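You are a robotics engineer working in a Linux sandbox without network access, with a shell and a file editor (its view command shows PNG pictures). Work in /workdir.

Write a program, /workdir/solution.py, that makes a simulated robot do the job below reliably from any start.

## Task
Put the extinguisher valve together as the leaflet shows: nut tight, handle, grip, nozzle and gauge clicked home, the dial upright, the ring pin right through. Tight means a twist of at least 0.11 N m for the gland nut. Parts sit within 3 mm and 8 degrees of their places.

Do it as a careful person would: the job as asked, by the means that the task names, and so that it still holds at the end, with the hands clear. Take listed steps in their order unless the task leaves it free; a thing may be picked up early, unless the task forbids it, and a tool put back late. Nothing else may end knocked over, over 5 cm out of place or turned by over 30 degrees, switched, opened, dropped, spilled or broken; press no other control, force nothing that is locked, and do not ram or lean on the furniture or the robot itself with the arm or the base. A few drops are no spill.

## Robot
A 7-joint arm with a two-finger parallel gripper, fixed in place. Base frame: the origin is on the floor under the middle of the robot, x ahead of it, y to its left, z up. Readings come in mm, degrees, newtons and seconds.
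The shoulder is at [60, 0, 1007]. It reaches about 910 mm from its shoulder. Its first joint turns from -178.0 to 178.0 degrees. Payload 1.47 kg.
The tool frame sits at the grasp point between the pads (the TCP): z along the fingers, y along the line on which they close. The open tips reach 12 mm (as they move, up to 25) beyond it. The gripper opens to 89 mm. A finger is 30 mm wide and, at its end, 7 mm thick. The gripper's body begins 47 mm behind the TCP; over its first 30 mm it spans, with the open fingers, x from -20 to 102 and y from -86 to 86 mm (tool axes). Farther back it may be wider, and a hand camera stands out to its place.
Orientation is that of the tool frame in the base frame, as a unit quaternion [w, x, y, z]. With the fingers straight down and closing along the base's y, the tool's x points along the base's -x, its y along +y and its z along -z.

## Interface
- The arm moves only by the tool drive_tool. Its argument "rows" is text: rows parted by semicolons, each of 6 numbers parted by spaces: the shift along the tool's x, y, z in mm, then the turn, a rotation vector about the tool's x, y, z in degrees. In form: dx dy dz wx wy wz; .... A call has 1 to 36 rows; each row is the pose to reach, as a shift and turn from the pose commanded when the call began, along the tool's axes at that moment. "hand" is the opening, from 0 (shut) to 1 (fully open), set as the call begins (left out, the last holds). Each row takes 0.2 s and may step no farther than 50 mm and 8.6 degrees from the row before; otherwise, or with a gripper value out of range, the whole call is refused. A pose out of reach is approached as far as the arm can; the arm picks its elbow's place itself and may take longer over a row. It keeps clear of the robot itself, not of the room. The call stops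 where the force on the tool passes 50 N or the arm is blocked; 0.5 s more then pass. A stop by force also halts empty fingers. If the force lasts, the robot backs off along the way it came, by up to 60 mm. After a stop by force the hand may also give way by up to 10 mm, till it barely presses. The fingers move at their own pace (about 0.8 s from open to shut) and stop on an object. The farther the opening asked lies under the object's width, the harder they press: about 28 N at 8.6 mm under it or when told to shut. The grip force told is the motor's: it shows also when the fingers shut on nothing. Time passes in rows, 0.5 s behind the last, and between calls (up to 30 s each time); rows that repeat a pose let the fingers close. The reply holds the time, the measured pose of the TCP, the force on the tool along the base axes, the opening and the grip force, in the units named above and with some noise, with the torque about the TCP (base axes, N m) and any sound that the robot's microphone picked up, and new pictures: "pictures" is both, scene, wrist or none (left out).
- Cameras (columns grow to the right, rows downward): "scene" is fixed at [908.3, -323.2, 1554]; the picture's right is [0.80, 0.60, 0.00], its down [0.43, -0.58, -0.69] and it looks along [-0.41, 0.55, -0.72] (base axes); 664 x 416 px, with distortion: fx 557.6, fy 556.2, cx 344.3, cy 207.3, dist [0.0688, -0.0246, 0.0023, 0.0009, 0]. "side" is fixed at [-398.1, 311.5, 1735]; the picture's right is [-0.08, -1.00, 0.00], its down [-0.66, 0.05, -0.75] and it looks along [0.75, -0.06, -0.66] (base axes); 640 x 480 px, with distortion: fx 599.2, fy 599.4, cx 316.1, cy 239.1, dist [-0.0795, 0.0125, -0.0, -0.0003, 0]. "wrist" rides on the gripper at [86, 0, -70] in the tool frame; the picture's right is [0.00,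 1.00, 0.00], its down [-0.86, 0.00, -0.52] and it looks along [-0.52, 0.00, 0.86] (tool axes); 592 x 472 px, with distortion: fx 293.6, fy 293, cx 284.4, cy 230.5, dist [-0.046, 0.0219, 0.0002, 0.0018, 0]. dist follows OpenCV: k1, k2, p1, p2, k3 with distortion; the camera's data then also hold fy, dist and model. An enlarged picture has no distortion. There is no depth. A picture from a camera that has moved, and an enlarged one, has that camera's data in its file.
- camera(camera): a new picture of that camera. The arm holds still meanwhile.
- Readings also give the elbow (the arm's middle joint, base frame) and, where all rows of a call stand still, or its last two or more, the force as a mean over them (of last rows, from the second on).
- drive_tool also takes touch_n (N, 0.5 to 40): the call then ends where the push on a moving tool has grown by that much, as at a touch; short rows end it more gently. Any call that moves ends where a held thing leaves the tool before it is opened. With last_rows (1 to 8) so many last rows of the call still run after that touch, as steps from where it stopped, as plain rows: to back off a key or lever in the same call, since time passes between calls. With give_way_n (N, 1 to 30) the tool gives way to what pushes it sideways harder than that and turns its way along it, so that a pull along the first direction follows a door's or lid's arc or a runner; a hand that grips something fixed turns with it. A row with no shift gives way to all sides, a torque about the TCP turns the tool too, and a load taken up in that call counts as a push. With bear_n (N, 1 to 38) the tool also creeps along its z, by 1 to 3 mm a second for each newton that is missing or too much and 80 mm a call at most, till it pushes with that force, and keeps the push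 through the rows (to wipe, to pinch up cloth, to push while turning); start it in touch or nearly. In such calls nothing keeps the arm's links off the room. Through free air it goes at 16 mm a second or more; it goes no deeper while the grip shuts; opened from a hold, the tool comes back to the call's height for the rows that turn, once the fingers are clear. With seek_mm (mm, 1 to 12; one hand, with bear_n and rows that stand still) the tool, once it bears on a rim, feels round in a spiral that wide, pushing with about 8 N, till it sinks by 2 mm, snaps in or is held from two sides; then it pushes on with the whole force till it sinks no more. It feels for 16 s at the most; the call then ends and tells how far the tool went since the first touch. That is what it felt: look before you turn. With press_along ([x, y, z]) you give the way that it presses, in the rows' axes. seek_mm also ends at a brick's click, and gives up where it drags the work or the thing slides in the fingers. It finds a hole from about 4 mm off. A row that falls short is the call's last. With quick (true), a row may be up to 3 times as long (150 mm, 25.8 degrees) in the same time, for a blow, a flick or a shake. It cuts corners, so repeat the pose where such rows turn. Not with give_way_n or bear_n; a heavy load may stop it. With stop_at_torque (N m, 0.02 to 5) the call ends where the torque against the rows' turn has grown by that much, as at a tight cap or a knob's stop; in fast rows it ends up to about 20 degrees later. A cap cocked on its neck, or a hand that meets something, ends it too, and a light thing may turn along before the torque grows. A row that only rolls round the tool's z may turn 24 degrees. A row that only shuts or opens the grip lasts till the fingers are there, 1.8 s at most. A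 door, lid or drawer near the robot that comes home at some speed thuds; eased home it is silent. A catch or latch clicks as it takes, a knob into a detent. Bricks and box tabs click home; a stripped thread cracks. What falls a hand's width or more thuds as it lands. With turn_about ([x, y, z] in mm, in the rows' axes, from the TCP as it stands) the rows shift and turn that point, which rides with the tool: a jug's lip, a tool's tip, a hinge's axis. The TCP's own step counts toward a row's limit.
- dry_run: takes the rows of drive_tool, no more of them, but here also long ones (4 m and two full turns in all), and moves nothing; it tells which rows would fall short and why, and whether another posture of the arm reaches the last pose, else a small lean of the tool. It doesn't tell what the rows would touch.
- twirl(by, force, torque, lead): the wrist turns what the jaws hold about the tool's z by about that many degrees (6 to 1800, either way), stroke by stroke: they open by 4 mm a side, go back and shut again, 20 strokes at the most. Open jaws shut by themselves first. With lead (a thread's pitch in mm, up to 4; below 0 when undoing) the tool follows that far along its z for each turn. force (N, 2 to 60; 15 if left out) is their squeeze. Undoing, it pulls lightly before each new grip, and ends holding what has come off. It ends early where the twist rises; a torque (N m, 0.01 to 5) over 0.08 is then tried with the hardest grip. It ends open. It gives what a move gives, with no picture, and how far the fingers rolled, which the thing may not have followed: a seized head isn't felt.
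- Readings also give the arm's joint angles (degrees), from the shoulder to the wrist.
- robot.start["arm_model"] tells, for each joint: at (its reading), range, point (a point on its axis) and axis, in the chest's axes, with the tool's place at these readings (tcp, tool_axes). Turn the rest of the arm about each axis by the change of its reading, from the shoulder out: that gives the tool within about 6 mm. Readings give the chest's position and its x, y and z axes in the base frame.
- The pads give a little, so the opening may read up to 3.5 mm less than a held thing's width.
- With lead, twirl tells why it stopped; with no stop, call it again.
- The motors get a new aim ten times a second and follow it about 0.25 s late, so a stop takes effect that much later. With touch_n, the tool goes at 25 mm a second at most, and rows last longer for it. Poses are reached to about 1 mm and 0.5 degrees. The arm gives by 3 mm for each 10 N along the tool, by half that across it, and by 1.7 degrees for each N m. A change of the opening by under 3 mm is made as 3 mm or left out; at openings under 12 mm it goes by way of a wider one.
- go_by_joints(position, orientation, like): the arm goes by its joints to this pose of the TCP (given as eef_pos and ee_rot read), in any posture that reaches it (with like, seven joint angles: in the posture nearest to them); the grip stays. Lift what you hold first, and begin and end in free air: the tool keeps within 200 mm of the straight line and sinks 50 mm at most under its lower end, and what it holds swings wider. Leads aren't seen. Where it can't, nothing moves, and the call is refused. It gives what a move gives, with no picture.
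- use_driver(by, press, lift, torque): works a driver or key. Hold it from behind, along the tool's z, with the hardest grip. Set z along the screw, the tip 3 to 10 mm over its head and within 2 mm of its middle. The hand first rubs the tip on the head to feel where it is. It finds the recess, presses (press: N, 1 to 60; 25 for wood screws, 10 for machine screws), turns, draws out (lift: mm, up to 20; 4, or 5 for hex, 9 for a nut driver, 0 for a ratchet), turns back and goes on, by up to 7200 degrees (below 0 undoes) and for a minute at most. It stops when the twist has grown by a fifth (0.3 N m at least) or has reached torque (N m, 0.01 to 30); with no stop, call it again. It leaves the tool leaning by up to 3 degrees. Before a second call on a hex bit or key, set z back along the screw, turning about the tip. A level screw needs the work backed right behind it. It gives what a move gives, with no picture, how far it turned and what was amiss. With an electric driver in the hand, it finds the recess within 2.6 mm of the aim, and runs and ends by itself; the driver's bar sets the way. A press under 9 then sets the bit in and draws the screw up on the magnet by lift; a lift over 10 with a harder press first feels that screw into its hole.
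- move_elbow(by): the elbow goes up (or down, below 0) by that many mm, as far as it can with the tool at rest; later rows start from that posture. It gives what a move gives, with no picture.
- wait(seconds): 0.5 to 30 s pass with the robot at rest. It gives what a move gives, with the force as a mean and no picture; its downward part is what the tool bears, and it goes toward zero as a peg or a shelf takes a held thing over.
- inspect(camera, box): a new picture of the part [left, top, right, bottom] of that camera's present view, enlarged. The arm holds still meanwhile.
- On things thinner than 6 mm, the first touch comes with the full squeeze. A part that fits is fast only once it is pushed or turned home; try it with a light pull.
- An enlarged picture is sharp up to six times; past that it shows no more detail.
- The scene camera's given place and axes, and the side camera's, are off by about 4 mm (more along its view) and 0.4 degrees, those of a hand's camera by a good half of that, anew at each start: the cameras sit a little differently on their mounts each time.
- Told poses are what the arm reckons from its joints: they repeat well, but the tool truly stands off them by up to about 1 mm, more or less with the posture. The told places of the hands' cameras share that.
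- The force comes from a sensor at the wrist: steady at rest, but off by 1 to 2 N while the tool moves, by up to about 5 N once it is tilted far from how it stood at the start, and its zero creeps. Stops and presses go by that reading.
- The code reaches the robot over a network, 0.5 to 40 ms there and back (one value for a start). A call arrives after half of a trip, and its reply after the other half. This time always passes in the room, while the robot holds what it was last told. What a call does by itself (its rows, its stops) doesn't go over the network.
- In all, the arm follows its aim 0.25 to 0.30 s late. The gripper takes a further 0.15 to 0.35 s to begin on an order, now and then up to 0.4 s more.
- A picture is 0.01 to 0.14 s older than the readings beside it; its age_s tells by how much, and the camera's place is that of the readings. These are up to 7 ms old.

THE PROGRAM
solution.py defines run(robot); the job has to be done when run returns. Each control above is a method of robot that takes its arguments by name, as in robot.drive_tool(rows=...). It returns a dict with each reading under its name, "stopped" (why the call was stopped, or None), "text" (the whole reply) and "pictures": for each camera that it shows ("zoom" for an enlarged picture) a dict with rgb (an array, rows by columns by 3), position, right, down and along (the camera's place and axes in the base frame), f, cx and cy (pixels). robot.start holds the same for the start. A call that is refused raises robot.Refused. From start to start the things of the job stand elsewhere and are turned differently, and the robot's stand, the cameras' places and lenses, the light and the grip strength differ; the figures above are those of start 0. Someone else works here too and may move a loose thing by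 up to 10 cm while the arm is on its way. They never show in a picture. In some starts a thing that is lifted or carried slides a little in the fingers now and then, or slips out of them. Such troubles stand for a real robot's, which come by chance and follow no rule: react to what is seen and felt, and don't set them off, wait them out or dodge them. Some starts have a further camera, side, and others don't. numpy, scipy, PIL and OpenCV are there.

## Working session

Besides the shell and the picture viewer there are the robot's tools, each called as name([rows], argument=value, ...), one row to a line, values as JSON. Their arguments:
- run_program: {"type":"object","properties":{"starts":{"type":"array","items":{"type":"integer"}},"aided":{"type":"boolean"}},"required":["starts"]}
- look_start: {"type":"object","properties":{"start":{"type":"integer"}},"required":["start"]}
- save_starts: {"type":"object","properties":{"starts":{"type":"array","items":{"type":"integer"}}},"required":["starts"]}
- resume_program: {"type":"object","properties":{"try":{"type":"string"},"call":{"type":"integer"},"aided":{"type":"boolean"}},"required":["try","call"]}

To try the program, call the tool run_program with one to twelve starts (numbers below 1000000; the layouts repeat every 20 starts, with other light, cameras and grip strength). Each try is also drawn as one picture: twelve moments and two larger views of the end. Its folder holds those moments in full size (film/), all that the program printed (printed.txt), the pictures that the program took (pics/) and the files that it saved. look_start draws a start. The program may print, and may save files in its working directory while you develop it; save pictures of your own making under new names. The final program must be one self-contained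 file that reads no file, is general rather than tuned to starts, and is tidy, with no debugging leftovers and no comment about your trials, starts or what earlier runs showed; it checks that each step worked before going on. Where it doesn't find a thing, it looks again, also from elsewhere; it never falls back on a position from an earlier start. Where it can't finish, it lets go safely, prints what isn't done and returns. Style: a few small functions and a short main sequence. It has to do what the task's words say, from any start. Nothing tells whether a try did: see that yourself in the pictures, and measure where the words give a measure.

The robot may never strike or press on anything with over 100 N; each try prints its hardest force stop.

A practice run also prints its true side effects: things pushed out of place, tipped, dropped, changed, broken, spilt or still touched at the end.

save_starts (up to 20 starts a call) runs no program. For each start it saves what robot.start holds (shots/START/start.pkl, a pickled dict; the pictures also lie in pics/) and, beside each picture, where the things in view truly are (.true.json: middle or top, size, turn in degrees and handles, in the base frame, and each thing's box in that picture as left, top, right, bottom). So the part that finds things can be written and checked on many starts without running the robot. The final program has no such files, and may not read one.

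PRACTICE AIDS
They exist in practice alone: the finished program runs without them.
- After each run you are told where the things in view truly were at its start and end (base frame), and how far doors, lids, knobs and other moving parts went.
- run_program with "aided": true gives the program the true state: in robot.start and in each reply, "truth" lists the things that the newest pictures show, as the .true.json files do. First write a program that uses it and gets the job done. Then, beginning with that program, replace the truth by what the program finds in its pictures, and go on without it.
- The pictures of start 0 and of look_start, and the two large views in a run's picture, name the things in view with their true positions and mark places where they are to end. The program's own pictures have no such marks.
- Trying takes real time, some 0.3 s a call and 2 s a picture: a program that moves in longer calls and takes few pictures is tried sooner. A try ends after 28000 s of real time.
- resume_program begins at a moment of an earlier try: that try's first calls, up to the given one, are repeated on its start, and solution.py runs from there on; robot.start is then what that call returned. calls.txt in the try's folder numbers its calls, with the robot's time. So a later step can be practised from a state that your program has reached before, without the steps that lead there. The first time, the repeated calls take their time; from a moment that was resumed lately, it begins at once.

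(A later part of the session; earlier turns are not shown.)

```bash
cd /workdir; cat src/1_*.py src/2_*.py src/3_*.py
```

```text
"""Assemble the extinguisher valve in the leaflet's order.

Every thing is a small solid model, found by matching its edges in pictures of the wrist camera.
Grasps are chosen by checking the hand against those models and against the arm's reach.
Lengths are in mm, angles in degrees, poses are 4 x 4 matrices in the robot's base frame.
"""
from contextlib import suppress
from copy import copy
from dataclasses import dataclass, replace
from functools import cached_property, lru_cache
from itertools import chain, product

import cv2
import numpy as np
from scipy.linalg import block_diag
from scipy.optimize import linear_sum_assignment
from scipy.spatial import ConvexHull
from scipy.spatial.transform import Rotation

X, Y, Z = np.eye(3)
SAME = np.eye(4)
COLOURS = ("blue", "red", "green", "gold", "dark", "bright", "wood")


class Trouble(Exception):
    """A step did not work out."""


class Refusal(Trouble):
    """The robot would not make a move."""


class Lost(Trouble):
    """Trying the step again would not help."""


# ---------------------------------------------------------------- poses

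def norm(v):
    return np.sqrt(np.square(v).sum(-1))


def unit(v):
    return np.asarray(v, float) / (norm(v)[..., None] + 1e-12)


def pose(R=np.eye(3), p=(0, 0, 0)):
    T = np.eye(4)
    T[:3, :3], T[:3, 3] = R, p
    return T


def shift(v):
    return pose(p=v)


def nudge(d):
    """Pose from a shift and a rotation vector."""
    return pose(Rotation.from_rotvec(d[3:], degrees=True).as_matrix(), d[:3])


def twist(T):
    """Shift and rotation vector of a pose."""
    return np.r_[T[:3, 3], Rotation.from_matrix(T[:3, :3]).as_rotvec(degrees=True)]


def turn(axis, angle):
    return nudge(np.r_[0, 0, 0, unit(axis) * angle])


def frame(z, x, p=(0, 0, 0)):
    z = unit(z)
    y = unit(np.cross(z, x))
    return pose(np.column_stack([np.cross(y, z), y, z]), p)


def inv(T):
    return pose(T[:3, :3].T, -T[:3, :3].T @ T[:3, 3])


def apply(T, points):
    return np.asarray(points) @ T[:3, :3].T + T[:3, 3]


def heading(azimuth, elevation=0):
    a, e = np.radians([azimuth, elevation])
    return np.array([np.cos(a) * np.cos(e), np.sin(a) * np.cos(e), np.sin(e)])


def angle(a, b):
    return np.degrees(np.arccos(np.clip(np.dot(unit(a), unit(b)), -1, 1)))


def spins(step, end=360):
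    return [turn(Z, a) for a in np.arange(0, end, step)]


def around(axis, count):
    F = frame(axis, np.eye(3)[np.argmin(np.abs(axis))])
    a = (np.arange(count) + .5) * 2 * np.pi / count
    return np.outer(np.cos(a), F[:3, 0]) + np.outer(np.sin(a), F[:3, 1])


def grid(xs, ys, z=0.):
    return np.array([(x, y, z) for x in xs for y in ys], float)


# ---------------------------------------------------------------- solid models

def rect(x0, x1, y0, y1, bevel=0):
    if not bevel:
        return [(x0, y0), (x1, y0), (x1, y1), (x0, y1)]
    return [(x0 + bevel, y0), (x1 - bevel, y0), (x1, y0 + bevel), (x1, y1 - bevel),
            (x1 - bevel, y1), (x0 + bevel, y1), (x0, y1 - bevel), (x0, y0 + bevel)]


class Shape:
    """Convex solids with the edges and colours that a camera sees of them."""

    def __init__(self, pitch=1.5):
        self.pitch = pitch
        self.edges = np.zeros((0, 8))      # point, tangent, radius of a round outline, its slope
        self.cloud = np.zeros((0, 3))
        self.solids = []
        self.painted, self.colours = np.zeros((0, 3)), np.zeros(0, int)

    def add(self, points, tangent, radius=0., slope=0.):
        for side in (1, -1) if np.any(radius) else (1,):
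            one = side * np.ones(len(points))
            rows = np.column_stack([points, np.broadcast_to(tangent, points.shape), one * radius, one * slope])
            self.edges = np.vstack([self.edges, rows])

    def line(self, a, b, r0=0., r1=0.):
        a, b = np.array(a, float), np.array(b, float)
        count = int(norm(b - a) / self.pitch)
        t = (np.arange(count) + .5) / max(count, 1)
        self.add(a + np.outer(t, b - a), unit(b - a), r0 + t * (r1 - r0), (r1 - r0) / norm(b - a))
        return self

    def path(self, *points):
            self.line(a, b)
        return self

    def circle(self, centre, axis, radius, tube=0.):
        out = around(axis, max(12, int(2 * np.pi * radius / self.pitch)))
        self.add(centre + radius * out, np.cross(axis, out), tube)
        if tube:
            self.cloud = np.vstack([self.cloud] + [centre + radius * out + tube * d for d in (out, axis, -axis)])
        return self

    def solid(self, foot, top):
        planes = ConvexHull(np.vstack([foot, top])).equations
        self.solids.append(planes[np.unique(planes.round(3), axis=0, return_index=True)[1]])
        ends = [(c, np.roll(c, 1, 0)) for c in (foot, top)] + [(foot, top)]
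        lines = [np.linspace(a, b, int(norm(b - a) / (2.5 * self.pitch)) + 1, endpoint=False)
                 for starts, stops in ends for a, b in zip(starts, stops)]
        self.cloud = np.vstack([self.cloud, (foot + top).mean(0) / 2] + lines)

    def prism(self, outline, low, high, axis=2):
        foot, top = (np.insert(np.array(outline, float), axis, v, axis=1) for v in (low, high))
        self.solid(foot, top)
        self.path(*foot, foot[0]).path(*top, top[0])
        for a, b in zip(foot, top):
            self.line(a, b)
        return self

    def cone(self, z0, r0, z1, r1, rims=(0, 1), origin=(0, 0, 0), axis=Z):
        ends = [(origin + axis * z0, r0), (origin + axis * z1, r1)]
        self.solid(*(c + r * around(axis, 14) for c, r in ends))
        self.line(ends[0][0], ends[1][0], r0, r1)
        for i in rims:
            self.circle(ends[i][0], axis, ends[i][1])
        return self

    def paint(self, colour, points):
        self.painted = np.vstack([self.painted, points])
        self.colours = np.r_[self.colours, [COLOURS.index(colour)] * len(points)]
        return self

    @cached_property
    def planes(self):
        most = max(map(len, self.solids))
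        return np.array([np.resize(s, (most, 4)) for s in self.solids], np.float32).transpose(1, 0, 2)

    @cached_property
    def middle(self):
        return (self.cloud.min(0) + self.cloud.max(0)) / 2

    @cached_property
    def radius(self):
        return norm(self.cloud - self.middle).max()

    def heights(self, points):
        """Height of each point over each face: faces x solids x points."""
        return self.planes[..., :3] @ points.T.astype(np.float32) + self.planes[..., 3:]

    def contains(self, points):
        return self.heights(points).max(0).min(0) < 0

    def distances(self, points, moves, within):
        """Least distance to the points, up to `within`, after each of some moves of them all."""
        reach = within + norm(moves).max()
        heights = self.heights(points[norm(points - self.middle) < self.radius + reach])
        solids, near = np.nonzero(heights.max(0) < reach)
        rises = self.planes[..., :3] @ moves.T.astype(np.float32)
        return (heights[:, solids, near, None] + rises[:, solids]).max(0).min(0, initial=within)

    def hides(self, points, eye, shrink):
        start = self.heights(points) + shrink
        rate = self.heights(eye[None]) + shrink - start
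        t = -start / np.where(np.abs(rate) < 1e-6, 1e-6, rate)
        enter = np.maximum(np.where(rate < 0, t, 0).max(0), 0)
        return (enter < np.where(rate >= 0, t, 1 - 18 / norm(eye - points)).min(0)).any(0)

    def outline(self, eye, most):
        edges = self.edges[np.linspace(0, len(self.edges) - 1, min(most, len(self.edges))).astype(int)]
        side = unit(np.cross(edges[:, 3:6], eye - edges[:, :3]))
        return edges[:, :3] + edges[:, 6:7] * side, edges[:, 3:6] + edges[:, 7:8] * side


def bottom(shape, T):
    return (shape.cloud @ T[2, :3]).min() + T[2, 3]


def foremost(shape, T, way):
    """The middle of what stands out farthest in a direction on a placed shape."""
    cloud = apply(T, shape.cloud)
    return cloud[cloud @ way > (cloud @ way).max() - 1].mean(0)


def clearances(shape, T, moves, others, within):
    """Least gap, up to `within`, between other placed shapes and a placed shape after each of some moves."""
    gaps = np.full(len(moves), float(within))
    for other, U in others:
        D = inv(U) @ T
        if norm(apply(D, shape.middle) - other.middle) < shape.radius + other.radius + within + norm(moves).max():
            gaps = np.minimum(gaps, other.distances(apply(D, shape.cloud), moves @ U[:3, :3], within))
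            gaps = np.minimum(gaps, shape.distances(apply(inv(D), other.cloud), -moves @ T[:3, :3], within))
    return gaps


def clearance(shape, T, others, within=30.):
    return clearances(shape, T, np.zeros((1, 3)), others, within)[0]
# ---------------------------------------------------------------- the hand and the things

FULL_OPENING = 89.
CAMERA = frame([-.5177, 0, .8555], Y, [86, 0, -70])


def tip_reach(opening):
    """How far the finger tips stand beyond the TCP: the fingers swing on links."""
    return np.sqrt(55 ** 2 - (opening / 2 - 8.8) ** 2) - 29.6


@lru_cache(None)
def hand_shape(opening, sweep=0):
    """The hand at an opening, with the room that its fingers take to open by `sweep` more."""
    shape, tip = Shape(4), tip_reach(opening)
    inner, outer, elbow = opening / 2, (opening + sweep) / 2, 52 + .385 * (opening + sweep)
    for k in (1, -1):
        shape.prism(rect(k * inner, k * (outer + 7), tip - 20, tip), -15, 15, 0)
        link = [(inner, tip - 20), (outer + 13, tip - 20), (outer + 20, tip - 42),
                (elbow, -38), (elbow, -62), (inner, -62)]
        shape.prism([(k * y, z) for y, z in link], -16, 16, 0)
    shape.pitch = 10
    shape.prism([(-20, -47), (20, -47), (38, -140), (-38, -140)], -52, 52, 1)
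    shape.prism(rect(-62, -25, -130, -85), -20, 20, 1)
    shape.prism([(70, -79), (102, -60), (116, -85), (86, -104)], -18, 18, 1)
    shape.prism([(90, -85), (98, -95), (38, -135), (30, -125)], -6, 6, 1)
    return shape.prism(rect(-50, 50, -50, 50, 29), -290, -140)


def body_shape():
    """The valve body on its jig: x towards the nozzle's port, the gauge's port towards -y."""
    shape = Shape(3).prism(rect(-49.6, 49.6, -39.7, 39.7), 0, 9.8).prism(rect(-71.9, 71.9, -11.9, 11.9), 0, 3.7)
    shape.pitch = 2
    shape.cone(10, 19, 35, 19, [1]).cone(35, 15.5, 45, 15.5, []).prism(rect(-20, 20, -18, 18, 3), 45, 77)
    shape.prism(rect(-15, 15, -14, 14, 1.5), 76, 87.5).cone(87, 11, 98.3, 11, [1]).circle(98.6 * Z, Z, 8.4)
    for axis, face in ((X, 30), (-Y, 28)):
        shape.cone(17, 9.5, face - .3, 9.5, [1], 60 * Z, axis).circle(60 * Z + (face - 1.4) * axis, axis, 4.8)
    shape.paint("blue", grid((-42, -25, 25, 42), (-15, 0, 15, 32), 10)).paint("blue", grid((-54, 54), (-8, 8), 4))
    brass = [(0, -17.5, 72), (19.5, 0, 72), (0, 17.5, 60), (-19.5, 0, 60), (13, 0, 88), (-13, 0, 88)]
    return shape.paint("gold", brass)


def holder_shape():
    """The parts' holder, with a peg at both ends because they are hard to tell apart."""
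    shape = Shape(4).prism(rect(-55, 55, -85, 85, 4), 0, 17.8)
    for k in (1, -1):
        shape.solid(*((30 * k, 60 * k, z) + 4 * around(Z, 8) for z in (17, 25)))
    return shape.paint("dark", grid((-47, 0, 47), (-77, -30, 30, 77), 18))


def leaflet_shape():
    """The leaflet on its stand, from the middle of its lower edge backwards."""
    shape = Shape(10).path((-210, 60, 105), (-210, 0, 0), (210, 0, 0), (210, 60, 105))
    shape.solid(*(np.array([(x, 0, 0), (x, 200, 0), (x, 165, 275), (x, 150, 275)]) for x in (-212, 212)))
    shape.paint("bright", grid(range(-200, 201, 25), (3,), 7))
    return shape.paint("wood", grid(range(-200, 201, 50), (-10,))).paint("wood", grid((-222, 222), (-5, 0, 5)))


def spring_shape():
    shape = Shape(1).cone(.5, 6.9, 23.5, 6.9).circle(.5 * Z, Z, 5.1).circle(23.5 * Z, Z, 5.1)
    shape.paint("bright", [6.9 * d + z * Z for z in (6, 12, 18) for d in around(Z, 10)])
    return shape.paint("bright", [6 * d + z * Z for z in (.5, 23.5) for d in around(Z, 8)])


def stem_shape():
    shape = Shape(1).cone(0, 4, 9, 4, [0]).cone(9, 7.8, 12.4, 7.8).cone(12.4, 7.9, 16, 7.9, [1])
    shape.cone(16, 4, 42.7, 4, []).cone(42.7, 4, 44, 2.8, [1])
    shape.paint("dark", 7.8 * around(Z, 8) + 10.5 * Z)
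    return shape.paint("gold", [4 * d + z * Z for z in (22, 30, 38) for d in around(Z, 8)])


def nut_shape():
    shape = Shape(1.2).cone(0, 13.3, 16, 13.3).circle(16 * Z, Z, 4.9).circle(0 * Z, Z, 10.8)
    rings = (9, 16), (13.3, 5), (13.3, 11), (12, 0)
    return shape.paint("bright", [r * d + z * Z for r, z in rings for d in around(Z, 10)])


def bonnet_shape():
    """A part of the job next door that looks much like the nut."""
    shape = Shape(1.5).cone(0, 15.5, 18, 15.5).circle(18 * Z, Z, 4.2)
    return shape.paint("bright", 10 * around(Z, 8) + 18 * Z)


def handle_shape():
    shape = Shape(2).prism(rect(-20.9, 25, -18.6, 18.6), 0, 11.8).prism(rect(-89, -20.9, .5, 9.8), -9.4, 9.4, 1)
    cheek = [(-20.9, 11.8), (25, 11.8), (25, 48.3), (19.2, 54), (-15.1, 54), (-20.9, 48.3)]
    for k in (1, -1):
        shape.prism(cheek, 15.8 * k, 18.8 * k, 1).circle(np.array([-12, 18.8 * k, 42]), Y, 3)
        shape.paint("dark", [(x, 18.8 * k, z) for x in (-14, 2, 18) for z in (8, 28, 48)])
        shape.paint("dark", [(x, 9.4 * k, 5) for x in range(-84, -25, 11)])
    shape.paint("dark", grid(range(-84, -25, 11), (0,), 10))
    return shape.cone(-16, 3, 16, 3, [], (20, 0, 46.5), Y)


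def grip_shape():
    """The notch's edges count double, since they tell which side is up."""
    core = [(-103, 3), (5, 3), (8.6, 12), (4.7, 15.9), (-35, 15.9), (-104.2, 8.8), (-106.8, 6.2)]
    flank = [(-106.6, 0), (8.4, 0), (8.2, 11), (4.1, 14.6), (-35, 14.6), (-103.6, 7.5), (-106.3, 5.2)]
    shape = Shape(2).prism(core, -12.6, 12.6, 1).prism(flank, -13.9, 13.9, 1)
    for y in (-13.9, 13.9):
        x = 3.6 * np.sign(y)
        shape.path((x, y, 0), (x, -y, 0), (x, y, 0), (x, y, 3), (-x, y, 3), (-x, y, 0))
        shape.paint("red", [(x, y, 5) for x in range(-100, 0, 19)])
    for x in range(-100, 5, 20):
        shape.paint("red", grid((x,), (-9, 9), min(15.8, 19.7 + .1 * x))).paint("red", grid((x,), (-9, 9), 0))
    return shape


def pin_shape():
    """The rod's edges count double, since they alone tell which way the pin points."""
    shape = Shape(1.2).cone(0, 1.9, 45.3, 1.9, []).line(0 * Z, 45.3 * Z, 1.9, 1.9).circle(59.5 * Z, Y, 12.8, 1.5)
    return shape.paint("gold", 12.8 * around(Y, 12) + 59.5 * Z)


def gauge_shape():
    """The dial faces +z, with the green field towards +y."""
    shape = Shape(1.2).cone(0, 3.3, 1.2, 4.5).cone(1.2, 4.5, 9, 4.5, [1])
    shape.cone(9, 13.5, 10.5, 15, [0]).cone(10.5, 15, 23.5, 15).cone(23.5, 15, 25, 13.6, [1])
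    dial = 25 * Z
    shape.path(*(dial + 11.4 * heading(a) for a in np.linspace(20, 160, 19)))
    for a in (20, 66.7, 113.3):
        shape.line(dial + 2.5 * heading(a), dial + 11 * heading(a))
    for colour, a in (("gold", 43), ("green", 90), ("red", 137)):
        shape.paint(colour, [dial + 8 * heading(a - 7), dial + 8 * heading(a + 7)])
    shape.paint("bright", [dial + 7 * heading(a) for a in (230, 270, 310)]).paint("bright", 15 * around(Z, 12) + 17 * Z)
    return shape.paint("gold", [*4.5 * around(Z, 6) + 4 * Z, 0 * Z]).paint("bright", 10 * around(Z, 8) + 9 * Z)


def nozzle_shape():
    shape = Shape(1.2).cone(0, 3.2, 1.2, 4.4, [0]).cone(1.2, 4.4, 9, 4.4, []).cone(9, 8, 19, 8, [0])
    shape.cone(19, 8, 20.8, 6.8, []).cone(20.8, 6.8, 55.2, 11.5, [1]).circle(55.2 * Z, Z, 9.7)
    rings = (8, 14), (8.1, 30), (9.4, 40), (10.8, 50)
    return shape.paint("dark", [r * d + z * Z for r, z in rings for d in around(Z, 7)])


BODY, HOLDER, LEAFLET = body_shape(), holder_shape(), leaflet_shape()
UPRIGHT = Shape(4).cone(10, 19, 45, 19).prism(rect(-20, 30, -28, 18, 5), 45, 77).cone(77, 16, 99, 11)
SOCKETS = grid((-30, 30), (-60, 0, 60))


# ---------------------------------------------------------------- pictures

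BINS = 8
WOOD = np.array([120, 100, 73])


def ramp(x, zero, one):
    return np.clip((x - zero) / (one - zero), 0, 1)


def told_pose(picture):
    return frame(picture["along"], picture["right"], picture["position"])


class View:
    """An undistorted picture with its camera's pose and whatever of the hand may hide things in it."""

    def __init__(self, picture, mount=SAME, screens=(), wood=WOOD):
        self.rgb, self.f, self.centre = picture["rgb"], picture["f"], np.array([picture["cx"], picture["cy"]])
        if "dist" in picture:
            K = np.array([[self.f, 0, self.centre[0]], [0, self.f, self.centre[1]], [0, 0, 1]])
            self.rgb = cv2.undistort(self.rgb, K, np.array(picture["dist"], float))
        self.told = told_pose(picture)
        self.T = self.told @ mount
        self.screens, self.wood = list(screens), wood
        self.size = np.array(self.rgb.shape[1::-1])
        self.cache = {}

    @property
    def eye(self):
        return self.T[:3, 3]

    @property
    def lens(self):
        return np.array([[self.f, 0, self.centre[0]], [0, self.f, self.centre[1]], [0, 0, 1]]) @ self.T[:3, :3].T

    def project(self, points):
        local = (points - self.eye) @ self.T[:3, :3]
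        return self.centre + self.f * local[..., :2] / np.maximum(local[..., 2:], 1), local[..., 2]

    def covers(self, points, margin=3):
        uv = self.project(points)[0]
        return ((uv > margin) & (uv < self.size - 1 - margin)).all(-1)

    def sees(self, points, others=()):
        seen = self.covers(points)
        for shape, T in [*self.screens, *others]:
            seen[seen] = ~shape.hides(apply(inv(T), points[seen]), apply(inv(T), self.eye), -.7)
        return seen

    @cached_property
    def clear(self):
        """Map of the pixels that no screen takes up."""
        columns, rows = self.size // 8
        pixels = grid(np.arange(columns) + .5, np.arange(rows) + .5, 1) * [*self.size / (columns, rows), 1]
        seen = self.sees(self.eye + 900 * pixels @ np.linalg.inv(self.lens).T).reshape(columns, rows).T
        return cv2.resize(np.uint8(seen), (self.size + 1) // 2, interpolation=cv2.INTER_NEAREST)

    def read(self, image, points):
        """A map's values at the points, and 0 beyond its borders."""
        u, v = np.rint(self.project(points)[0] / 2).astype(int).T
        return image[np.clip(v, 0, image.shape[0] - 1), np.clip(u, 0, image.shape[1] - 1)] * self.covers(points)

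    def on_plane(self, uv, z):
        ray = self.T[:3, :3] @ np.r_[(uv - self.centre) / self.f, 1]
        return self.eye + ray * (z - self.eye[2]) / ray[2]

    def smooth(self, sigma, low=(0, 0), high=(None, None)):
        piece = self.rgb[low[1]:high[1], low[0]:high[0]]
        return cv2.GaussianBlur(np.sqrt(piece + np.float32(8)), (0, 0), max(1, sigma))

    def sample(self, uv, sigma):
        low = np.maximum(uv.min((0, 1)) - 3 * sigma - 3, 0).astype(int)
        image = self.smooth(sigma, low, (uv.max((0, 1)) + 3 * sigma + 4).astype(int))
        return cv2.remap(image, np.float32(uv - low), None, cv2.INTER_LINEAR, borderMode=cv2.BORDER_REPLICATE)

    def colours(self):
        """How much each pixel looks like each of COLOURS, judged against the bench's wood."""
        r, g, b = np.log((self.smooth(1) ** 2 - 6) / np.float32(self.wood + 2)).transpose(2, 0, 1)
        blue, red, gold = ramp(b - r, .72, .92), ramp(r - g, .25, .55), ramp(g - b, .15, .4)
        grey = ramp(b - r, .25, .42) * (1 - blue)
        wood = ramp(b - r, .32, .2) * (1 - red) * (1 - gold)
        dark = np.maximum(grey * ramp(g, -.1, -.35), ramp(g, -.7, -1) * (1 - red) * (1 - blue))
        green = ramp(g - r, .35, .6) * ramp(g - b, -.3, -.1)
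        return [blue, red, green, gold * (1 - red), dark, grey * ramp(g, -.35, -.1), wood]

    def evidence(self, slack):
        """Maps in per cent at half size: how near an edge of each direction lies, then how near each colour."""
        slack = int(np.clip(round(1.5 ** round(np.log(slack) / np.log(1.5))), 2, 17))
        if slack not in self.cache:
            image = self.smooth(slack / 3)
            gx, gy = (cv2.Sobel(image, -1, *d) * max(1, slack / 3) / 8 for d in ((1, 0), (0, 1)))
            strength = ramp(np.sqrt((gx * gx + gy * gy).sum(2)), .05, .25)
            direction = np.arctan2(2 * (gx * gy).sum(2), (gx * gx - gy * gy).sum(2))
            disc = cv2.getStructuringElement(cv2.MORPH_ELLIPSE, (2 * (slack // 2) + 1,) * 2)
            edges = (strength * ramp(np.cos(direction - 2 * np.pi * k / BINS), .5, .9) for k in range(BINS))
            edges = np.array([cv2.GaussianBlur(cv2.dilate(m, disc), (0, 0), slack / 3)[::2, ::2] for m in edges])
            colours = [cv2.dilate(m, disc)[::2, ::2] for m in self.colours()]
            self.cache[slack] = np.int8(100 * np.concatenate([edges - .5 * np.roll(edges, BINS // 2, 0), colours]))
        return self.cache[slack]


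def visible_edges(shape, T, view, most=2000):
    """Points of the edges that the shape turns to the camera, and the edges' normals in the picture."""
    eye = apply(inv(T), view.eye)
    points, tangents = shape.outline(eye, most)
    front = ~shape.hides(points, eye, .3)
    points, tangents = apply(T, points[front]), tangents[front] @ T[:3, :3].T
    uv, depth = view.project(points)
    along = view.project(points + tangents)[0] - uv
    keep = norm(along) * depth / view.f > .25
    return points[keep], unit(along[keep])[:, ::-1] * [1, -1]


def match_edges(shape, T, view, reach, others):
    """For each visible edge point: its place, its plane's normal, the way to the picture's edge and its strength."""
    points, normals = visible_edges(shape, T, view)
    seen = view.sees(points, others)
    points, normals = points[seen], normals[seen]
    if not len(points):
        return points, points, np.zeros(0), np.zeros(0)
    uv, depth = view.project(points)
    scale = view.f / np.median(depth)
    step = max(reach * scale, 2.5) / 8
    line = uv[:, None] + step * np.arange(-10, 11)[:, None] * normals[:, None]
    aside = max(1.5, .35 * scale) * normals[:, None, ::-1] * [1, -1]
    profile = view.sample(np.vstack([line - aside, line, line + aside]), .7 * step).reshape(3, -1, 21, 3).mean(0)
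    slope = norm(profile[:, 2:] - profile[:, :-2]) * max(1, .7 * step) / (2 * step)
    before, here, after = slope[:, :-2], slope[:, 1:-1], slope[:, 2:]
    peaks = (here > before) & (here >= after)
    best = (peaks * np.sqrt(here) * np.exp(-.7 * (np.arange(-8, 9) / 8) ** 2)).argmax(1)
    a, b, c, found = (v[np.arange(len(best)), best] for v in (before, here, after, peaks))
    offset = step * (best - 8 + np.clip(.5 * (a - c) / np.minimum(a - 2 * b + c, -1e-6), -.5, .5))
    planes = np.column_stack([normals, -(normals * (uv - view.centre)).sum(1) / view.f]) @ view.T[:3, :3].T
    return points, planes, offset * depth / view.f, found * ramp(b, .04, .24)


def motion_rows(points, planes, F):
    """How the points move along the plane normals under small shifts and turns of frame F."""
    n = planes @ F[:3, :3]
    return np.hstack([n, np.radians(np.cross(apply(inv(F), points), n))])


def fit(shape, T, views, play, others=(), axes=None, reaches=(2.5, 1.7, 1.2, .8, .5, .5), mount_play=None,
        tolerance=.4):
    """Refine a pose by its edges; `play` is its uncertainty along and about `axes` (else the base's, at its middle).

    Each of several views may be a little off by itself. With `mount_play` their common camera mount is refined too.
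    Returns the pose and the share of edges found.
    """
    F = shift(apply(T, shape.middle)) if axes is None else axes
    plays = np.r_[play, mount_play or [0] * 6, [.7 * (len(views) > 1)] * 2 * len(views)]
    prior = np.diag(.5 / np.maximum(plays, 1e-3)) ** 2
    start, moved, x = T, [copy(v) for v in views], np.zeros(len(plays))
    for reach in reaches:
        matches = [match_edges(shape, T, v, reach, others) for v in moved]
        cameras = [-motion_rows(*m[:2], v.T) for m, v in zip(matches, moved)]
        J = np.hstack([np.vstack([motion_rows(*m[:2], F) for m in matches]), np.vstack(cameras),
                       block_diag(*(rows[:, :2] for rows in cameras))])
        offset, strength = (np.concatenate([m[i] for m in matches]) for i in (2, 3))
        share = np.concatenate([np.full(len(m[2]), 16 / max(len(m[2]), 40)) for m in matches])
        step = np.zeros(len(x))
        for _ in range(6):
            weight = share * strength / (1 + ((offset - J @ step) / (reach / 3)) ** 2)
            step = np.linalg.solve(J.T * weight @ J + prior, J.T @ (weight * offset) - prior @ x)
        x += step
        T = F @ nudge(x[:6]) @ inv(F) @ start
        for view, given, own in zip(moved, views, x[12:].reshape(-1, 2)):
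            view.T = given.T @ nudge(x[6:12]) @ shift([*own, 0])
    for view in views if mount_play else ():
        view.T = view.T @ nudge(x[6:12])
    return T, (strength * (np.abs(offset - J @ step) < tolerance)).sum() / max(len(offset), 20)


def edge_marks(shape, T, view):
    """Edge points of a placed shape, and the evidence map in which each should score."""
    points, normals = visible_edges(shape, T, view, 150)
    return points, np.round(np.arctan2(normals[:, 1], normals[:, 0]) * BINS / np.pi).astype(int) % BINS


def colour_marks(shape, T, view):
    """Painted points of a placed shape and their maps. Bright metal mirrors the bench except near its top."""
    points, bright = apply(T, shape.painted), shape.colours == COLOURS.index("bright")
    mirroring = bright & (points[:, 2] < points[bright, 2].max(initial=-np.inf) - 4)
    front = ~shape.hides(shape.painted, apply(inv(T), view.eye), .6) & ~mirroring
    return points[front], BINS + shape.colours[front]


def support(marks, shape, T, spots, views, slack):
    """How well the views bear out the marks of the shape at pose T, shifted to each of some close-lying spots."""
    middle, total, weight = spots.mean(0), np.zeros(len(spots)), np.zeros(len(spots))
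    for view in views:
        points, kinds = marks(shape, shift(middle) @ T, view)
        if len(points):
            maps = view.evidence(slack * view.f / norm(middle + T[:3, 3] - view.eye))
            rays, moves = (np.float32(view.lens @ p.T) for p in (points - view.eye, spots - middle))
            u, v, w = rays[:, None] + moves[..., None]
            u, v = u / (2 * w), v / (2 * w)
            inside = cv2.remap(view.clear, u, v, cv2.INTER_NEAREST)
            stacked = maps.reshape(-1, maps.shape[2])
            values = cv2.remap(stacked, u, v + np.float32(kinds * maps.shape[1]), cv2.INTER_NEAREST)
            total += (values * inside).mean(1) / 100
            weight += inside.mean(1)
    return total / np.maximum(weight + .03, .8)


def matched(shape, T, views, play, others=(), axes=None, slack=2.4):
    """A pose fitted to the views, and how well its edges and colours then agree with them."""
    T, edges = fit(shape, T, views, play, others, axes, tolerance=slack / 4)
    colours = support(colour_marks, shape, pose(T[:3, :3]), T[None, :3, 3], views, slack / 2)[0]
    return T, .65 * edges + .35 * colours * ramp(edges, .1, .4)


def best_match(shape, starts, views, play, others=(), axes=None):
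    """The best match from several starting poses. That from the first stands unless another is clearly better."""
    matches = [matched(shape, T, views, play, others, axes) for T in starts]
    return max(matches, key=lambda match: match[1] + .06 * (match is matches[0]))


def scores(shape, T, spots, views, slack):
    """Edges and colours together; the edges are tried only where the colours fit."""
    marks = support(colour_marks, shape, T, spots, views, slack) / 3
    likely = marks > .15
    if likely.any():
        marks[likely] += support(edge_marks, shape, T, spots[likely], views, slack) * 2 / 3
    return marks


def search(shape, poses, spots, views, slack, count=6):
    """The best few distinct placements among the poses shifted to the spots, as (score, pose)."""
    if not len(spots):
        return []
    found = []
    tiles = np.unique(np.floor((spots[:, :2] - spots[:, :2].min(0)) / 80), axis=0, return_inverse=True)[1].ravel()
    for near in (spots[tiles == tile] for tile in range(tiles.max() + 1)):
        tops = near + 15 * Z
        askance = [angle(tops.mean(0) - v.eye, v.T[:3, 2]) - 40 * v.read(v.clear, tops).mean() for v in views]
        facing = [views[i] for i in np.argsort(askance, kind="stable")]
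        for T in poses:
            marks = scores(shape, T, near, facing[:3 + int(shape.radius > 200)], slack)
            found += [(marks[i], shift(near[i]) @ T) for i in np.argsort(-marks)[:6] if marks[i] > .3]
    best = []
    for mark, T in sorted(found, key=lambda f: -f[0]):
        if all(norm(apply(T, shape.middle) - apply(U, shape.middle)) > 15 for _, U in best):
            best.append((mark, T))
            if len(best) == count:
                break
    return best
```

```bash
cd /workdir; cat src/4_*.py src/5_*.py
```

```text
# ---------------------------------------------------------------- the arm

class Chain:
    """The arm's kinematics, for many postures at once."""

    def __init__(self, start):
        model, chest = start["arm_model"], pose(np.array(start["chest axes"]).T, start["chest position"])
        self.zero, (self.low, self.high) = np.array(model["at"]), np.array(model["range"]).T
        self.points, self.axes = apply(chest, model["point"]), unit(model["axis"]) @ chest[:3, :3].T
        self.tool = chest @ pose(np.array(model["tool_axes"]).T, model["tcp"])
        self.shoulder = self.points[0]

    def forward(self, q):
        """Tool poses, and a point and the direction of each joint's axis."""
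        T, (points, axes) = np.tile(SAME, (len(q), 1, 1)), np.zeros((2, len(q), 7, 3))
        turns = Rotation.from_rotvec(((q - self.zero)[..., None] * self.axes).reshape(-1, 3), degrees=True)
        for i, R in enumerate(turns.as_matrix().reshape(-1, 7, 3, 3).swapaxes(0, 1)):
            axes[:, i], points[:, i] = T[:, :3, :3] @ self.axes[i], T[:, :3, :3] @ self.points[i] + T[:, :3, 3]
            T[:, :3, :3] = T[:, :3, :3] @ R
            T[:, :3, 3] = points[:, i] - T[:, :3, :3] @ self.points[i]
        return T @ self.tool, points, axes

    def solve(self, goals, q, rounds=30, wrap=False):
        """Postures near q that reach the goals, and whether each does."""
        goals, q = np.array(goals), np.array(np.broadcast_to(q, (len(goals), 7)), float)
        for _ in range(rounds):
            T, points, axes = self.forward(q)
            off = Rotation.from_matrix(goals[:, :3, :3] @ T[:, :3, :3].swapaxes(1, 2)).as_rotvec()
            error = np.hstack([(goals[:, :3, 3] - T[:, :3, 3]) / 300, off])
            J = np.concatenate([np.cross(axes, T[:, None, :3, 3] - points) / 300, axes], 2)
            step = np.degrees(J @ np.linalg.solve(J.swapaxes(1, 2) @ J + 1e-3 * np.eye(6), error[..., None]))[..., 0]
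            q += step * np.minimum(1, 25 / (np.abs(step).max(1, keepdims=True) + 1e-9))
            if wrap:
                q[:, 6] = (q[:, 6] + 180) % 360 - 180
            q = np.clip(q, self.low, self.high)
        return q, np.abs(error).max(1) < 2e-3

    def strain(self, q, table):
        """Cost of postures: infinite at the joints' ends, with a flipped wrist, a low arm or near the column."""
        T, points, _ = self.forward(q)
        room = np.minimum(q - self.low, self.high - q).min(1)
        hand = [T[:, :3, 3], points[:, 4], T[:, :3, :3] @ CAMERA[:3, 3] + T[:, :3, 3], T[:, :3, 3] - 260 * T[:, :3, 2]]
        column = np.min([norm((p - self.shoulder)[:, :2]) for p in hand], 0)
        cost = (q[:, 2] / 70) ** 2 + (q[:, 4] / 120) ** 2 + 2 * ramp(room, 35, 12) + 2 * ramp(q[:, 3], 65, 35)
        cost += 2.5 * ramp(q[:, 5], 25, 3) + 4 * ramp(np.abs(q[:, 0]), 100, 135)
        high = (points[:, 3, 2] > self.shoulder[2]) & (points[:, 4:, 2].min(1) > table + 85)
        good = high & (room > 12) & (q[:, 3] > 35) & (q[:, 3] < 166) & (q[:, 5] > 3) & (column > 165)
        return np.where(good, cost + 2 * ramp(column, 240, 165), np.inf)

    def postures(self, goals, table):
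        """The easiest posture for each goal, and its strain."""
        goals = np.array(goals)
        wrist = goals[:, :3, 3] - 250 * goals[:, :3, 2] - self.shoulder
        seeds = np.array([(0, 15, 0, 100, 0, 60, 0), (0, 15, 0, 100, 70, 50, -90), (0, 15, 0, 100, -70, 50, 90)], float)
        seeds = seeds[:, None].repeat(len(goals), 1)
        seeds[..., 0] = np.degrees(np.arctan2(wrist[:, 1], wrist[:, 0]))
        q, reached = self.solve(np.tile(goals, (len(seeds), 1, 1)), seeds.reshape(-1, 7), wrap=True)
        strain = np.where(reached, self.strain(q, table), np.inf).reshape(len(seeds), -1)
        best = strain.argmin(0), np.arange(len(goals))
        return q.reshape(seeds.shape)[best], strain[best]


class Arm:
    """The robot's controls in terms of base-frame poses."""

    def __init__(self, robot):
        self.robot, self.reading, self.chain = robot, robot.start, Chain(robot.start)
        self.aim, self.mount, self.wood, self.clicked = self.T, SAME, WOOD, False

    @property
    def T(self):
        return pose(Rotation.from_quat(np.roll(self.reading["ee_rot"], -1)).as_matrix(), self.reading["eef_pos"])

    @property
    def q(self):
        return np.array(self.reading["joint angles"])

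    @property
    def opening(self):
        return self.reading["gripper_width"]

    @property
    def force(self):
        return np.array(self.reading.get("mean force", self.reading["force"]))

    def call(self, control, **arguments):
        try:
            reply = getattr(self.robot, control)(**arguments)
        except self.robot.Refused as refusal:
            raise Refusal(f"{control} was refused: {refusal}") from None
        heard = str(reply.get("heard"))
        self.clicked = (self.clicked or "snap" in heard) and "pop" not in heard
        if "gripper_width" in reply:
            self.reading = reply
        return reply

    def line(self, T, step=40., rest=0, opening=None, **options):
        """Go straight to T in rows of at most `step`, then stand for `rest` rows. True if nothing stopped it."""
        way = twist(inv(self.aim) @ T)
        count = max(1, int(np.ceil(max(norm(way[:3]) / step, norm(way[3:]) / min(8, step)))))
        if count + rest > 36:
            halfway = self.aim @ nudge(way / 2)
            return self.line(halfway, step, 0, opening, **options) and self.line(T, step, rest, **options)
        rows = ";".join(" ".join(f"{v:.3f}" for v in way * min(1, (i + 1) / count)) for i in range(count + rest))
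        if opening is not None:
            options["hand"] = float(np.clip(opening / FULL_OPENING, 0, 1))
        stopped = self.call("drive_tool", rows=rows, **options)["stopped"]
        self.aim = self.T if stopped else T
        return not stopped

    def home_in(self, T):
        """Go straight to T and take out half of what the arm then lacks of it; the rest is scatter."""
        self.line(T, 15, 1)
        lack = twist(inv(self.T) @ T)
        if np.abs(lack).max() > .5:
            self.line(self.aim @ nudge(lack / 2), 15, 1)

    def advance(self, way, length, **guard):
        """Go so far along a direction from where the arm aims. Returns how much of it was left."""
        start = self.T[:3, 3]
        self.line(shift(length * way) @ self.aim, 3 if guard else 15, 1, **guard)
        return length - (self.T[:3, 3] - start) @ way

    def lower(self, length):
        """Go down to a light touch, twice over because the sensor's noise can feign one. Returns the length left."""
        return self.advance(-Z, self.advance(-Z, length, touch_n=2.5), touch_n=2.5)

    def seek(self, way):
        """Bear lightly along a direction and feel round for an opening."""
        along, still = (way @ self.T[:3, :3]).tolist(), ";".join(["0 0 0 0 0 0"] * 3)
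        if not self.call("drive_tool", rows=still, bear_n=8, seek_mm=4, press_along=along)["stopped"]:
            self.aim = self.T
            self.advance(way, 4, touch_n=1)
        self.aim = self.T

    def probe(self, way):
        """Touch at a few spots close round the present one, and end before the one that lies deepest."""
        touches = [self.T]
        for aside in 1.2 * around(way, 5):
            self.line(shift(aside - 2.5 * way) @ touches[0], 15, 1)
            self.advance(way, 6, touch_n=2)
            touches.append(self.T)
        self.line(shift(-2.5 * way) @ max(touches, key=lambda T: T[:3, 3] @ way), 15, 1)

    def press(self, way, length, most, idle):
        """Push on up to a click, a length or a force over `idle`, giving way to side loads. Returns the force."""
        start = self.T[:3, 3]
        for _ in range(25):
            load, gone = self.force - idle, self.T[:3, 3] - start
            if self.clicked or -load @ way > most or gone @ way > length:
                break
            aside = .2 * load - .7 * gone
            if not self.line(shift(2.5 * way + aside - aside @ way * way) @ self.aim, rest=2):
                break
        self.line(self.T)
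        return -load @ way

    def fingers(self, opening):
        self.line(self.aim, opening=opening)

    def glide(self, T, **guard):
        if not self.line(T, 30, **guard) or norm(self.T[:3, 3] - T[:3, 3]) > 5:
            self.aim = self.T
            raise Trouble("the hand was held up on its way")

    def swing(self, way, q):
        """Go by the joints to the last pose of a way, in posture q; if refused, follow the way in straight moves."""
        position, orientation = way[-1][:3, 3], np.roll(Rotation.from_matrix(way[-1][:3, :3]).as_quat(), 1)
        try:
            self.call("go_by_joints", position=position.tolist(), orientation=orientation.tolist(), like=q.tolist())
            self.aim = self.T
        except Refusal:
            for T in way[2::3]:
                self.glide(T, touch_n=10)

    def picture(self, point, radius):
        """An enlarged picture of the wrist camera that takes in a ball about the point."""
        lens, local = self.robot.start["pictures"]["wrist"], apply(inv(self.T @ CAMERA @ self.mount), point)
        size = np.array(lens["rgb"].shape[1::-1])
        half = size * np.clip(lens["f"] * radius / max(local[2], 1) / size[1], 1 / 12, .49)
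        middle = np.clip([lens["cx"], lens["cy"]] + lens["f"] * local[:2] / max(local[2], 1), half, size - half)
        reply = self.call("inspect", camera="wrist", box=[int(v) for v in np.r_[middle - half, middle + half]])
        return View(reply["pictures"]["zoom"], self.mount, [(hand_shape(round(self.opening)), self.T)], self.wood)


# ---------------------------------------------------------------- the parts

@dataclass(eq=False)
class Holds:
    """Holds on a part that share the direction of the hand."""
    grasp: np.ndarray       # the tool's pose in the part's frame
    shifts: np.ndarray      # from there to each hold, along the tool's axes
    costs: np.ndarray
    width: float
    seats: bool             # firm enough to put the part home with

    def fitted(self, shape):
        """Those of the holds in which nothing but the pads touches the part."""
        hand = hand_shape(self.width + 1.5)
        free = clearances(hand, self.grasp, self.shifts @ self.grasp[:3, :3].T, [(shape, SAME)], 1) > 0
        return replace(self, shifts=self.shifts[free], costs=self.costs[free])


def pinches(patch, close, ahead, width, leans, least, seats=True, cost=0.):
    """Holds whose pads cover at least that share of a patch of the part's middle plane.

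    To seat a part, the covered piece should be centred on the line of push, which runs through the patch's middle.
    """
    groups = []
    for lean, side in product(leans, (1, -1)):
        z = apply(turn(close, lean), ahead)
        F = frame(z, side * np.cross(close, z), np.mean(patch, 0))
        x, _, depth = apply(inv(F), patch).T
        dx, dz = grid(range(-20, 21, 2), np.arange(depth.min() + 1, depth.max() + 6, 1.5)).T[:2, :, None]
        cover = ramp(15 - np.abs(x - dx), .5, 4) * ramp(dz - depth, 0, 4) * (dz - depth < 28)
        centres = cover @ patch / (cover.sum(1, keepdims=True) + 1e-6)
        off_pad, off_push = apply(inv(F), centres)[:, 0] - dx[:, 0], (centres - np.mean(patch, 0))[:, 0]
        costs = cost + 3 * (1 - cover.mean(1)) + (lean / 45) ** 2 + (off_pad / 20) ** 2 + seats * (off_push / 5) ** 2
        firm = cover.mean(1) >= least
        groups.append(Holds(F @ shift(-tip_reach(width) * Z), (dx * X + dz * Z)[firm], costs[firm], width, seats))
    return [group for group in groups if len(group.costs)]


def axis_patch(low, high):
    return np.outer(np.linspace(low, high, 12), Z)


@dataclass(eq=False)
class Part:
    name: str
    shape: Shape
    rests: list             # the ways in which it can lie, handiest first
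    symmetries: list
    holds: list = ()
    seat: np.ndarray = None     # where the hand brings it, in the valve's frame
    way: np.ndarray = None      # the direction in which it goes there
    lead: float = 0.            # the length of that way
    touch: float = 8.           # the force at which it counts as caught on that way
    entered: float = 3.     # how much of the way may then be left if it is rightly in
    sunk: float = None      # its height when it stands in the holder
    settles: float = 0.     # how far it goes on from there
    clicks: bool = False
    stopovers: list = None      # the ways in which to set it down, if not its rests
    headings: int = 0       # in how many directions to try it when looking for it
    wobble: float = .5      # how far it may swing towards a pad
    pose: np.ndarray = None
    plan: object = None
    seating: object = None      # the last plan that led to its seat
    placed: bool = False        # it is at its seat, if not yet home
    pushes: int = 0         # how often it was pushed or turned there since
    secured: bool = False       # it has clicked, is tight or was felt to be all the way in
    home: bool = False
    guesses: tuple = ()

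    def __post_init__(self):
        self.stopovers, self.headings = self.stopovers or self.rests, self.headings or max(16, int(self.shape.radius))
        self.rests = [shift(-self.landmark(R)[1] * [1, 1, 0] - bottom(self.shape, R) * Z) @ R for R in self.rests]
        self.holds = [group for group in (group.fitted(self.shape) for group in self.holds) if len(group.costs)]

    def landmark(self, T):
        """The main colour, and a point of it that lies high up and near the middle."""
        main = np.bincount(self.shape.colours).argmax()
        points = apply(T, self.shape.painted[self.shape.colours == main])
        merit = points[:, 2] - .2 * norm((points - points.mean(0))[:, :2])
        return COLOURS[main], points[np.argmax(merit.round(2))]

    def placements(self, rest, count):
        """A rest at so many turns about the upright, unless they are all alike."""
        return [rest] if len(self.symmetries) > 2 and abs(rest[2, 2]) > .99 else [S @ rest for S in spins(360 / count)]


BONNET = Part("bonnet", bonnet_shape(), [SAME], spins(90))
ROUND, ON_SIDES = spins(15), [turn(X, 90), turn(X, -90)]
FROM_FRONT = pose(np.column_stack([X, Z, -Y]))
STEEP, FLAT = (0, 15, 30, 38, 45, 52, 60), (60, 70, 80, 90, 105, 120, 135, 150)      # leans of the hand
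EITHER_WAY = sorted({k * lean for lean in STEEP for k in (1, -1)})


def tipped(by):
    return turn(Y, by)


def spring():
    holds = pinches(axis_patch(13, 23.5), Y, -Z, 14, STEEP, .25)
    holds += pinches(axis_patch(4, 20), Y, -Z, 14, (80, 90), .3, False)
    holds += pinches(2.5 * around(Z, 6) + 12 * Z, Z, X, 24, (0,), .6, False, 2)
    symmetries = ROUND + [shift(24 * Z) @ tipped(180) @ S for S in ROUND]
    return Part("spring", spring_shape(), [SAME, tipped(90)], symmetries, holds,
                seat=shift(94.5 * Z), way=-Z, lead=16, touch=3, sunk=17.8, settles=30.5)


def stem():
    holds = pinches(axis_patch(27, 42), Y, -Z, 8, STEEP, .15)
    holds += pinches(axis_patch(10, 16), Y, -Z, 15.8, (80, 90, 100), .5, False)
    return Part("stem", stem_shape(), [SAME, tipped(98)], ROUND, holds,
                seat=shift(79 * Z), way=-Z, lead=28, touch=4, sunk=8.8)


def gland_nut():
    holds = pinches(axis_patch(3, 15.5), Y, -Z, 27, STEEP, .4)
    holds += pinches(axis_patch(.5, 15.5), Y, -Z, 27, FLAT, .15, False)
    return Part("gland nut", nut_shape(), [SAME, tipped(90), tipped(180)], ROUND, holds,
                seat=shift(94.2 * Z), way=-Z, lead=36, touch=4, settles=5, stopovers=[SAME, tipped(90)])


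def handle():
    holds = pinches([(x, 0, z) for x in (-6, 2, 10) for z in range(28, 51, 4)], Y, -Z, 37.6, EITHER_WAY, .6)
    holds += pinches([(x, 0, z) for x in (-6, 2, 10) for z in range(4, 51, 8)], Y, -X, 37.6, EITHER_WAY, .25, False, 2)
    for k in (1, -1):
        lever = grid(range(-56, -35, 4), (0, 3 * k, 6 * k), 5)
        holds += pinches(lever, Z, -k * Y, 9.3, (-40, -20, 0, 20, 40), .6, False, 2)
    for k, (z, leans) in product((1, -1), ((24, (35, 42, 48, 54, 70, 90)), (3, (110, 125, 135, 145)))):
        holds += pinches(axis_patch(z, z + 21) + (2, 17.3 * k, 0), X, -Z, 45.7, -k * np.array(leans), .4, False)
    lying = [SAME, *ON_SIDES, tipped(211), tipped(180), tipped(90)]
    return Part("handle", handle_shape(), lying + [tipped(-5.7) @ S for S in ON_SIDES], [SAME], holds,
                seat=shift(77 * Z), way=-Z, lead=54, touch=6, entered=5, clicks=True, stopovers=lying)


def grip():
    holds = pinches([(x, 0, z) for x in range(-32, -7, 2) for z in (11.5, 13.5, 15.5)], Y, -Z, 27.8, EITHER_WAY, .2)
    holds += pinches([(x, 0, z) for x in range(-8, 8, 4) for z in (4, 8, 12)], Y, -X, 27.8, EITHER_WAY, .3, False, 2)
    for k in (1, -1):
        holds += pinches(grid(range(-38, -13, 4), (7 * k, 11 * k), 8), Z, -k * Y, 15.8, (-30, 0, 30), .4, False, 2)
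    stopovers = [SAME, turn(X, 42), turn(X, -42), tipped(-65), *ON_SIDES, tipped(185.8)]
    return Part("grip", grip_shape(), [SAME, tipped(185.8), *ON_SIDES], [SAME], holds,
                seat=shift([20, 0, 124]), way=-Z, lead=16, touch=6, entered=4.5, clicks=True, stopovers=stopovers)


def ring_pin():
    ring = 59.5 * Z
    holds = pinches(ring + 12.8 * around(Y, 20), Y, -Z, 4, EITHER_WAY, .4)
    holds += [g for k in (1, -1) for g in pinches([ring + 2 * k * Y], X, k * Y, 28.6, (-15, 0, 15), .9, cost=2)]
    holds += [g for k in (1, -1) for g in pinches([ring], X, k * Y, 28.6, (0,), .2, False, 2)]
    return Part("ring pin", pin_shape(), [turn(X, 90)], spins(180), holds,
                seat=shift([-11.9, 26, 119]) @ FROM_FRONT, way=Y, lead=51, touch=6, sunk=4.2, headings=90)


def gauge():
    holds = [g for S in ROUND for g in pinches(axis_patch(12, 23), S[:3, 1], -Z, 30, STEEP, .55)]
    holds += [g for S in spins(30) for g in pinches(axis_patch(10.5, 23), S[:3, 1], -Z, 30, FLAT[3:], .2, False)]
    for d in around(Z, 12):
        holds += pinches(np.outer(range(6, 14), d) + 17 * Z, Z, -d, 16, (0,), .5, False, 2)
    on_rim, aslant = ([tipped(by) @ S for S in spins(90)] for by in (90, 41))
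    return Part("gauge", gauge_shape(), [SAME, *on_rim, *aslant, tipped(180)], [SAME], holds,
                seat=shift([0, -19.2, 60]) @ FROM_FRONT, way=Y, lead=17, touch=6, entered=4.5, sunk=8.8, clicks=True,
                stopovers=[SAME, *on_rim])


def nozzle():
    holds = pinches(axis_patch(32, 41), Y, -Z, 19.4, (45, 60, 70, 80, 86, 95), .4)
    holds += pinches(axis_patch(51, 55), Y, -Z, 23, STEEP[2:] + FLAT[1:4], .8, False)
    holds += pinches(axis_patch(10, 19), Y, Z, 16, STEEP[2:] + FLAT[1:4], .3, False)
    holds += pinches(2.5 * around(Z, 6) + 27.6 * Z, Z, X, 55.2, (0,), .6, False, 2)
    return Part("nozzle", nozzle_shape(), [tipped(85.7), tipped(180), SAME], ROUND, holds,
                seat=shift([21, 0, 60]) @ tipped(90), way=-X, lead=17, touch=3, entered=6.8, sunk=8.8, clicks=True,
                wobble=3, stopovers=[tipped(85.7), tipped(180)])


def make_parts():
    """The parts in the leaflet's order."""
    return [spring(), stem(), gland_nut(), handle(), grip(), ring_pin(), gauge(), nozzle()]
```

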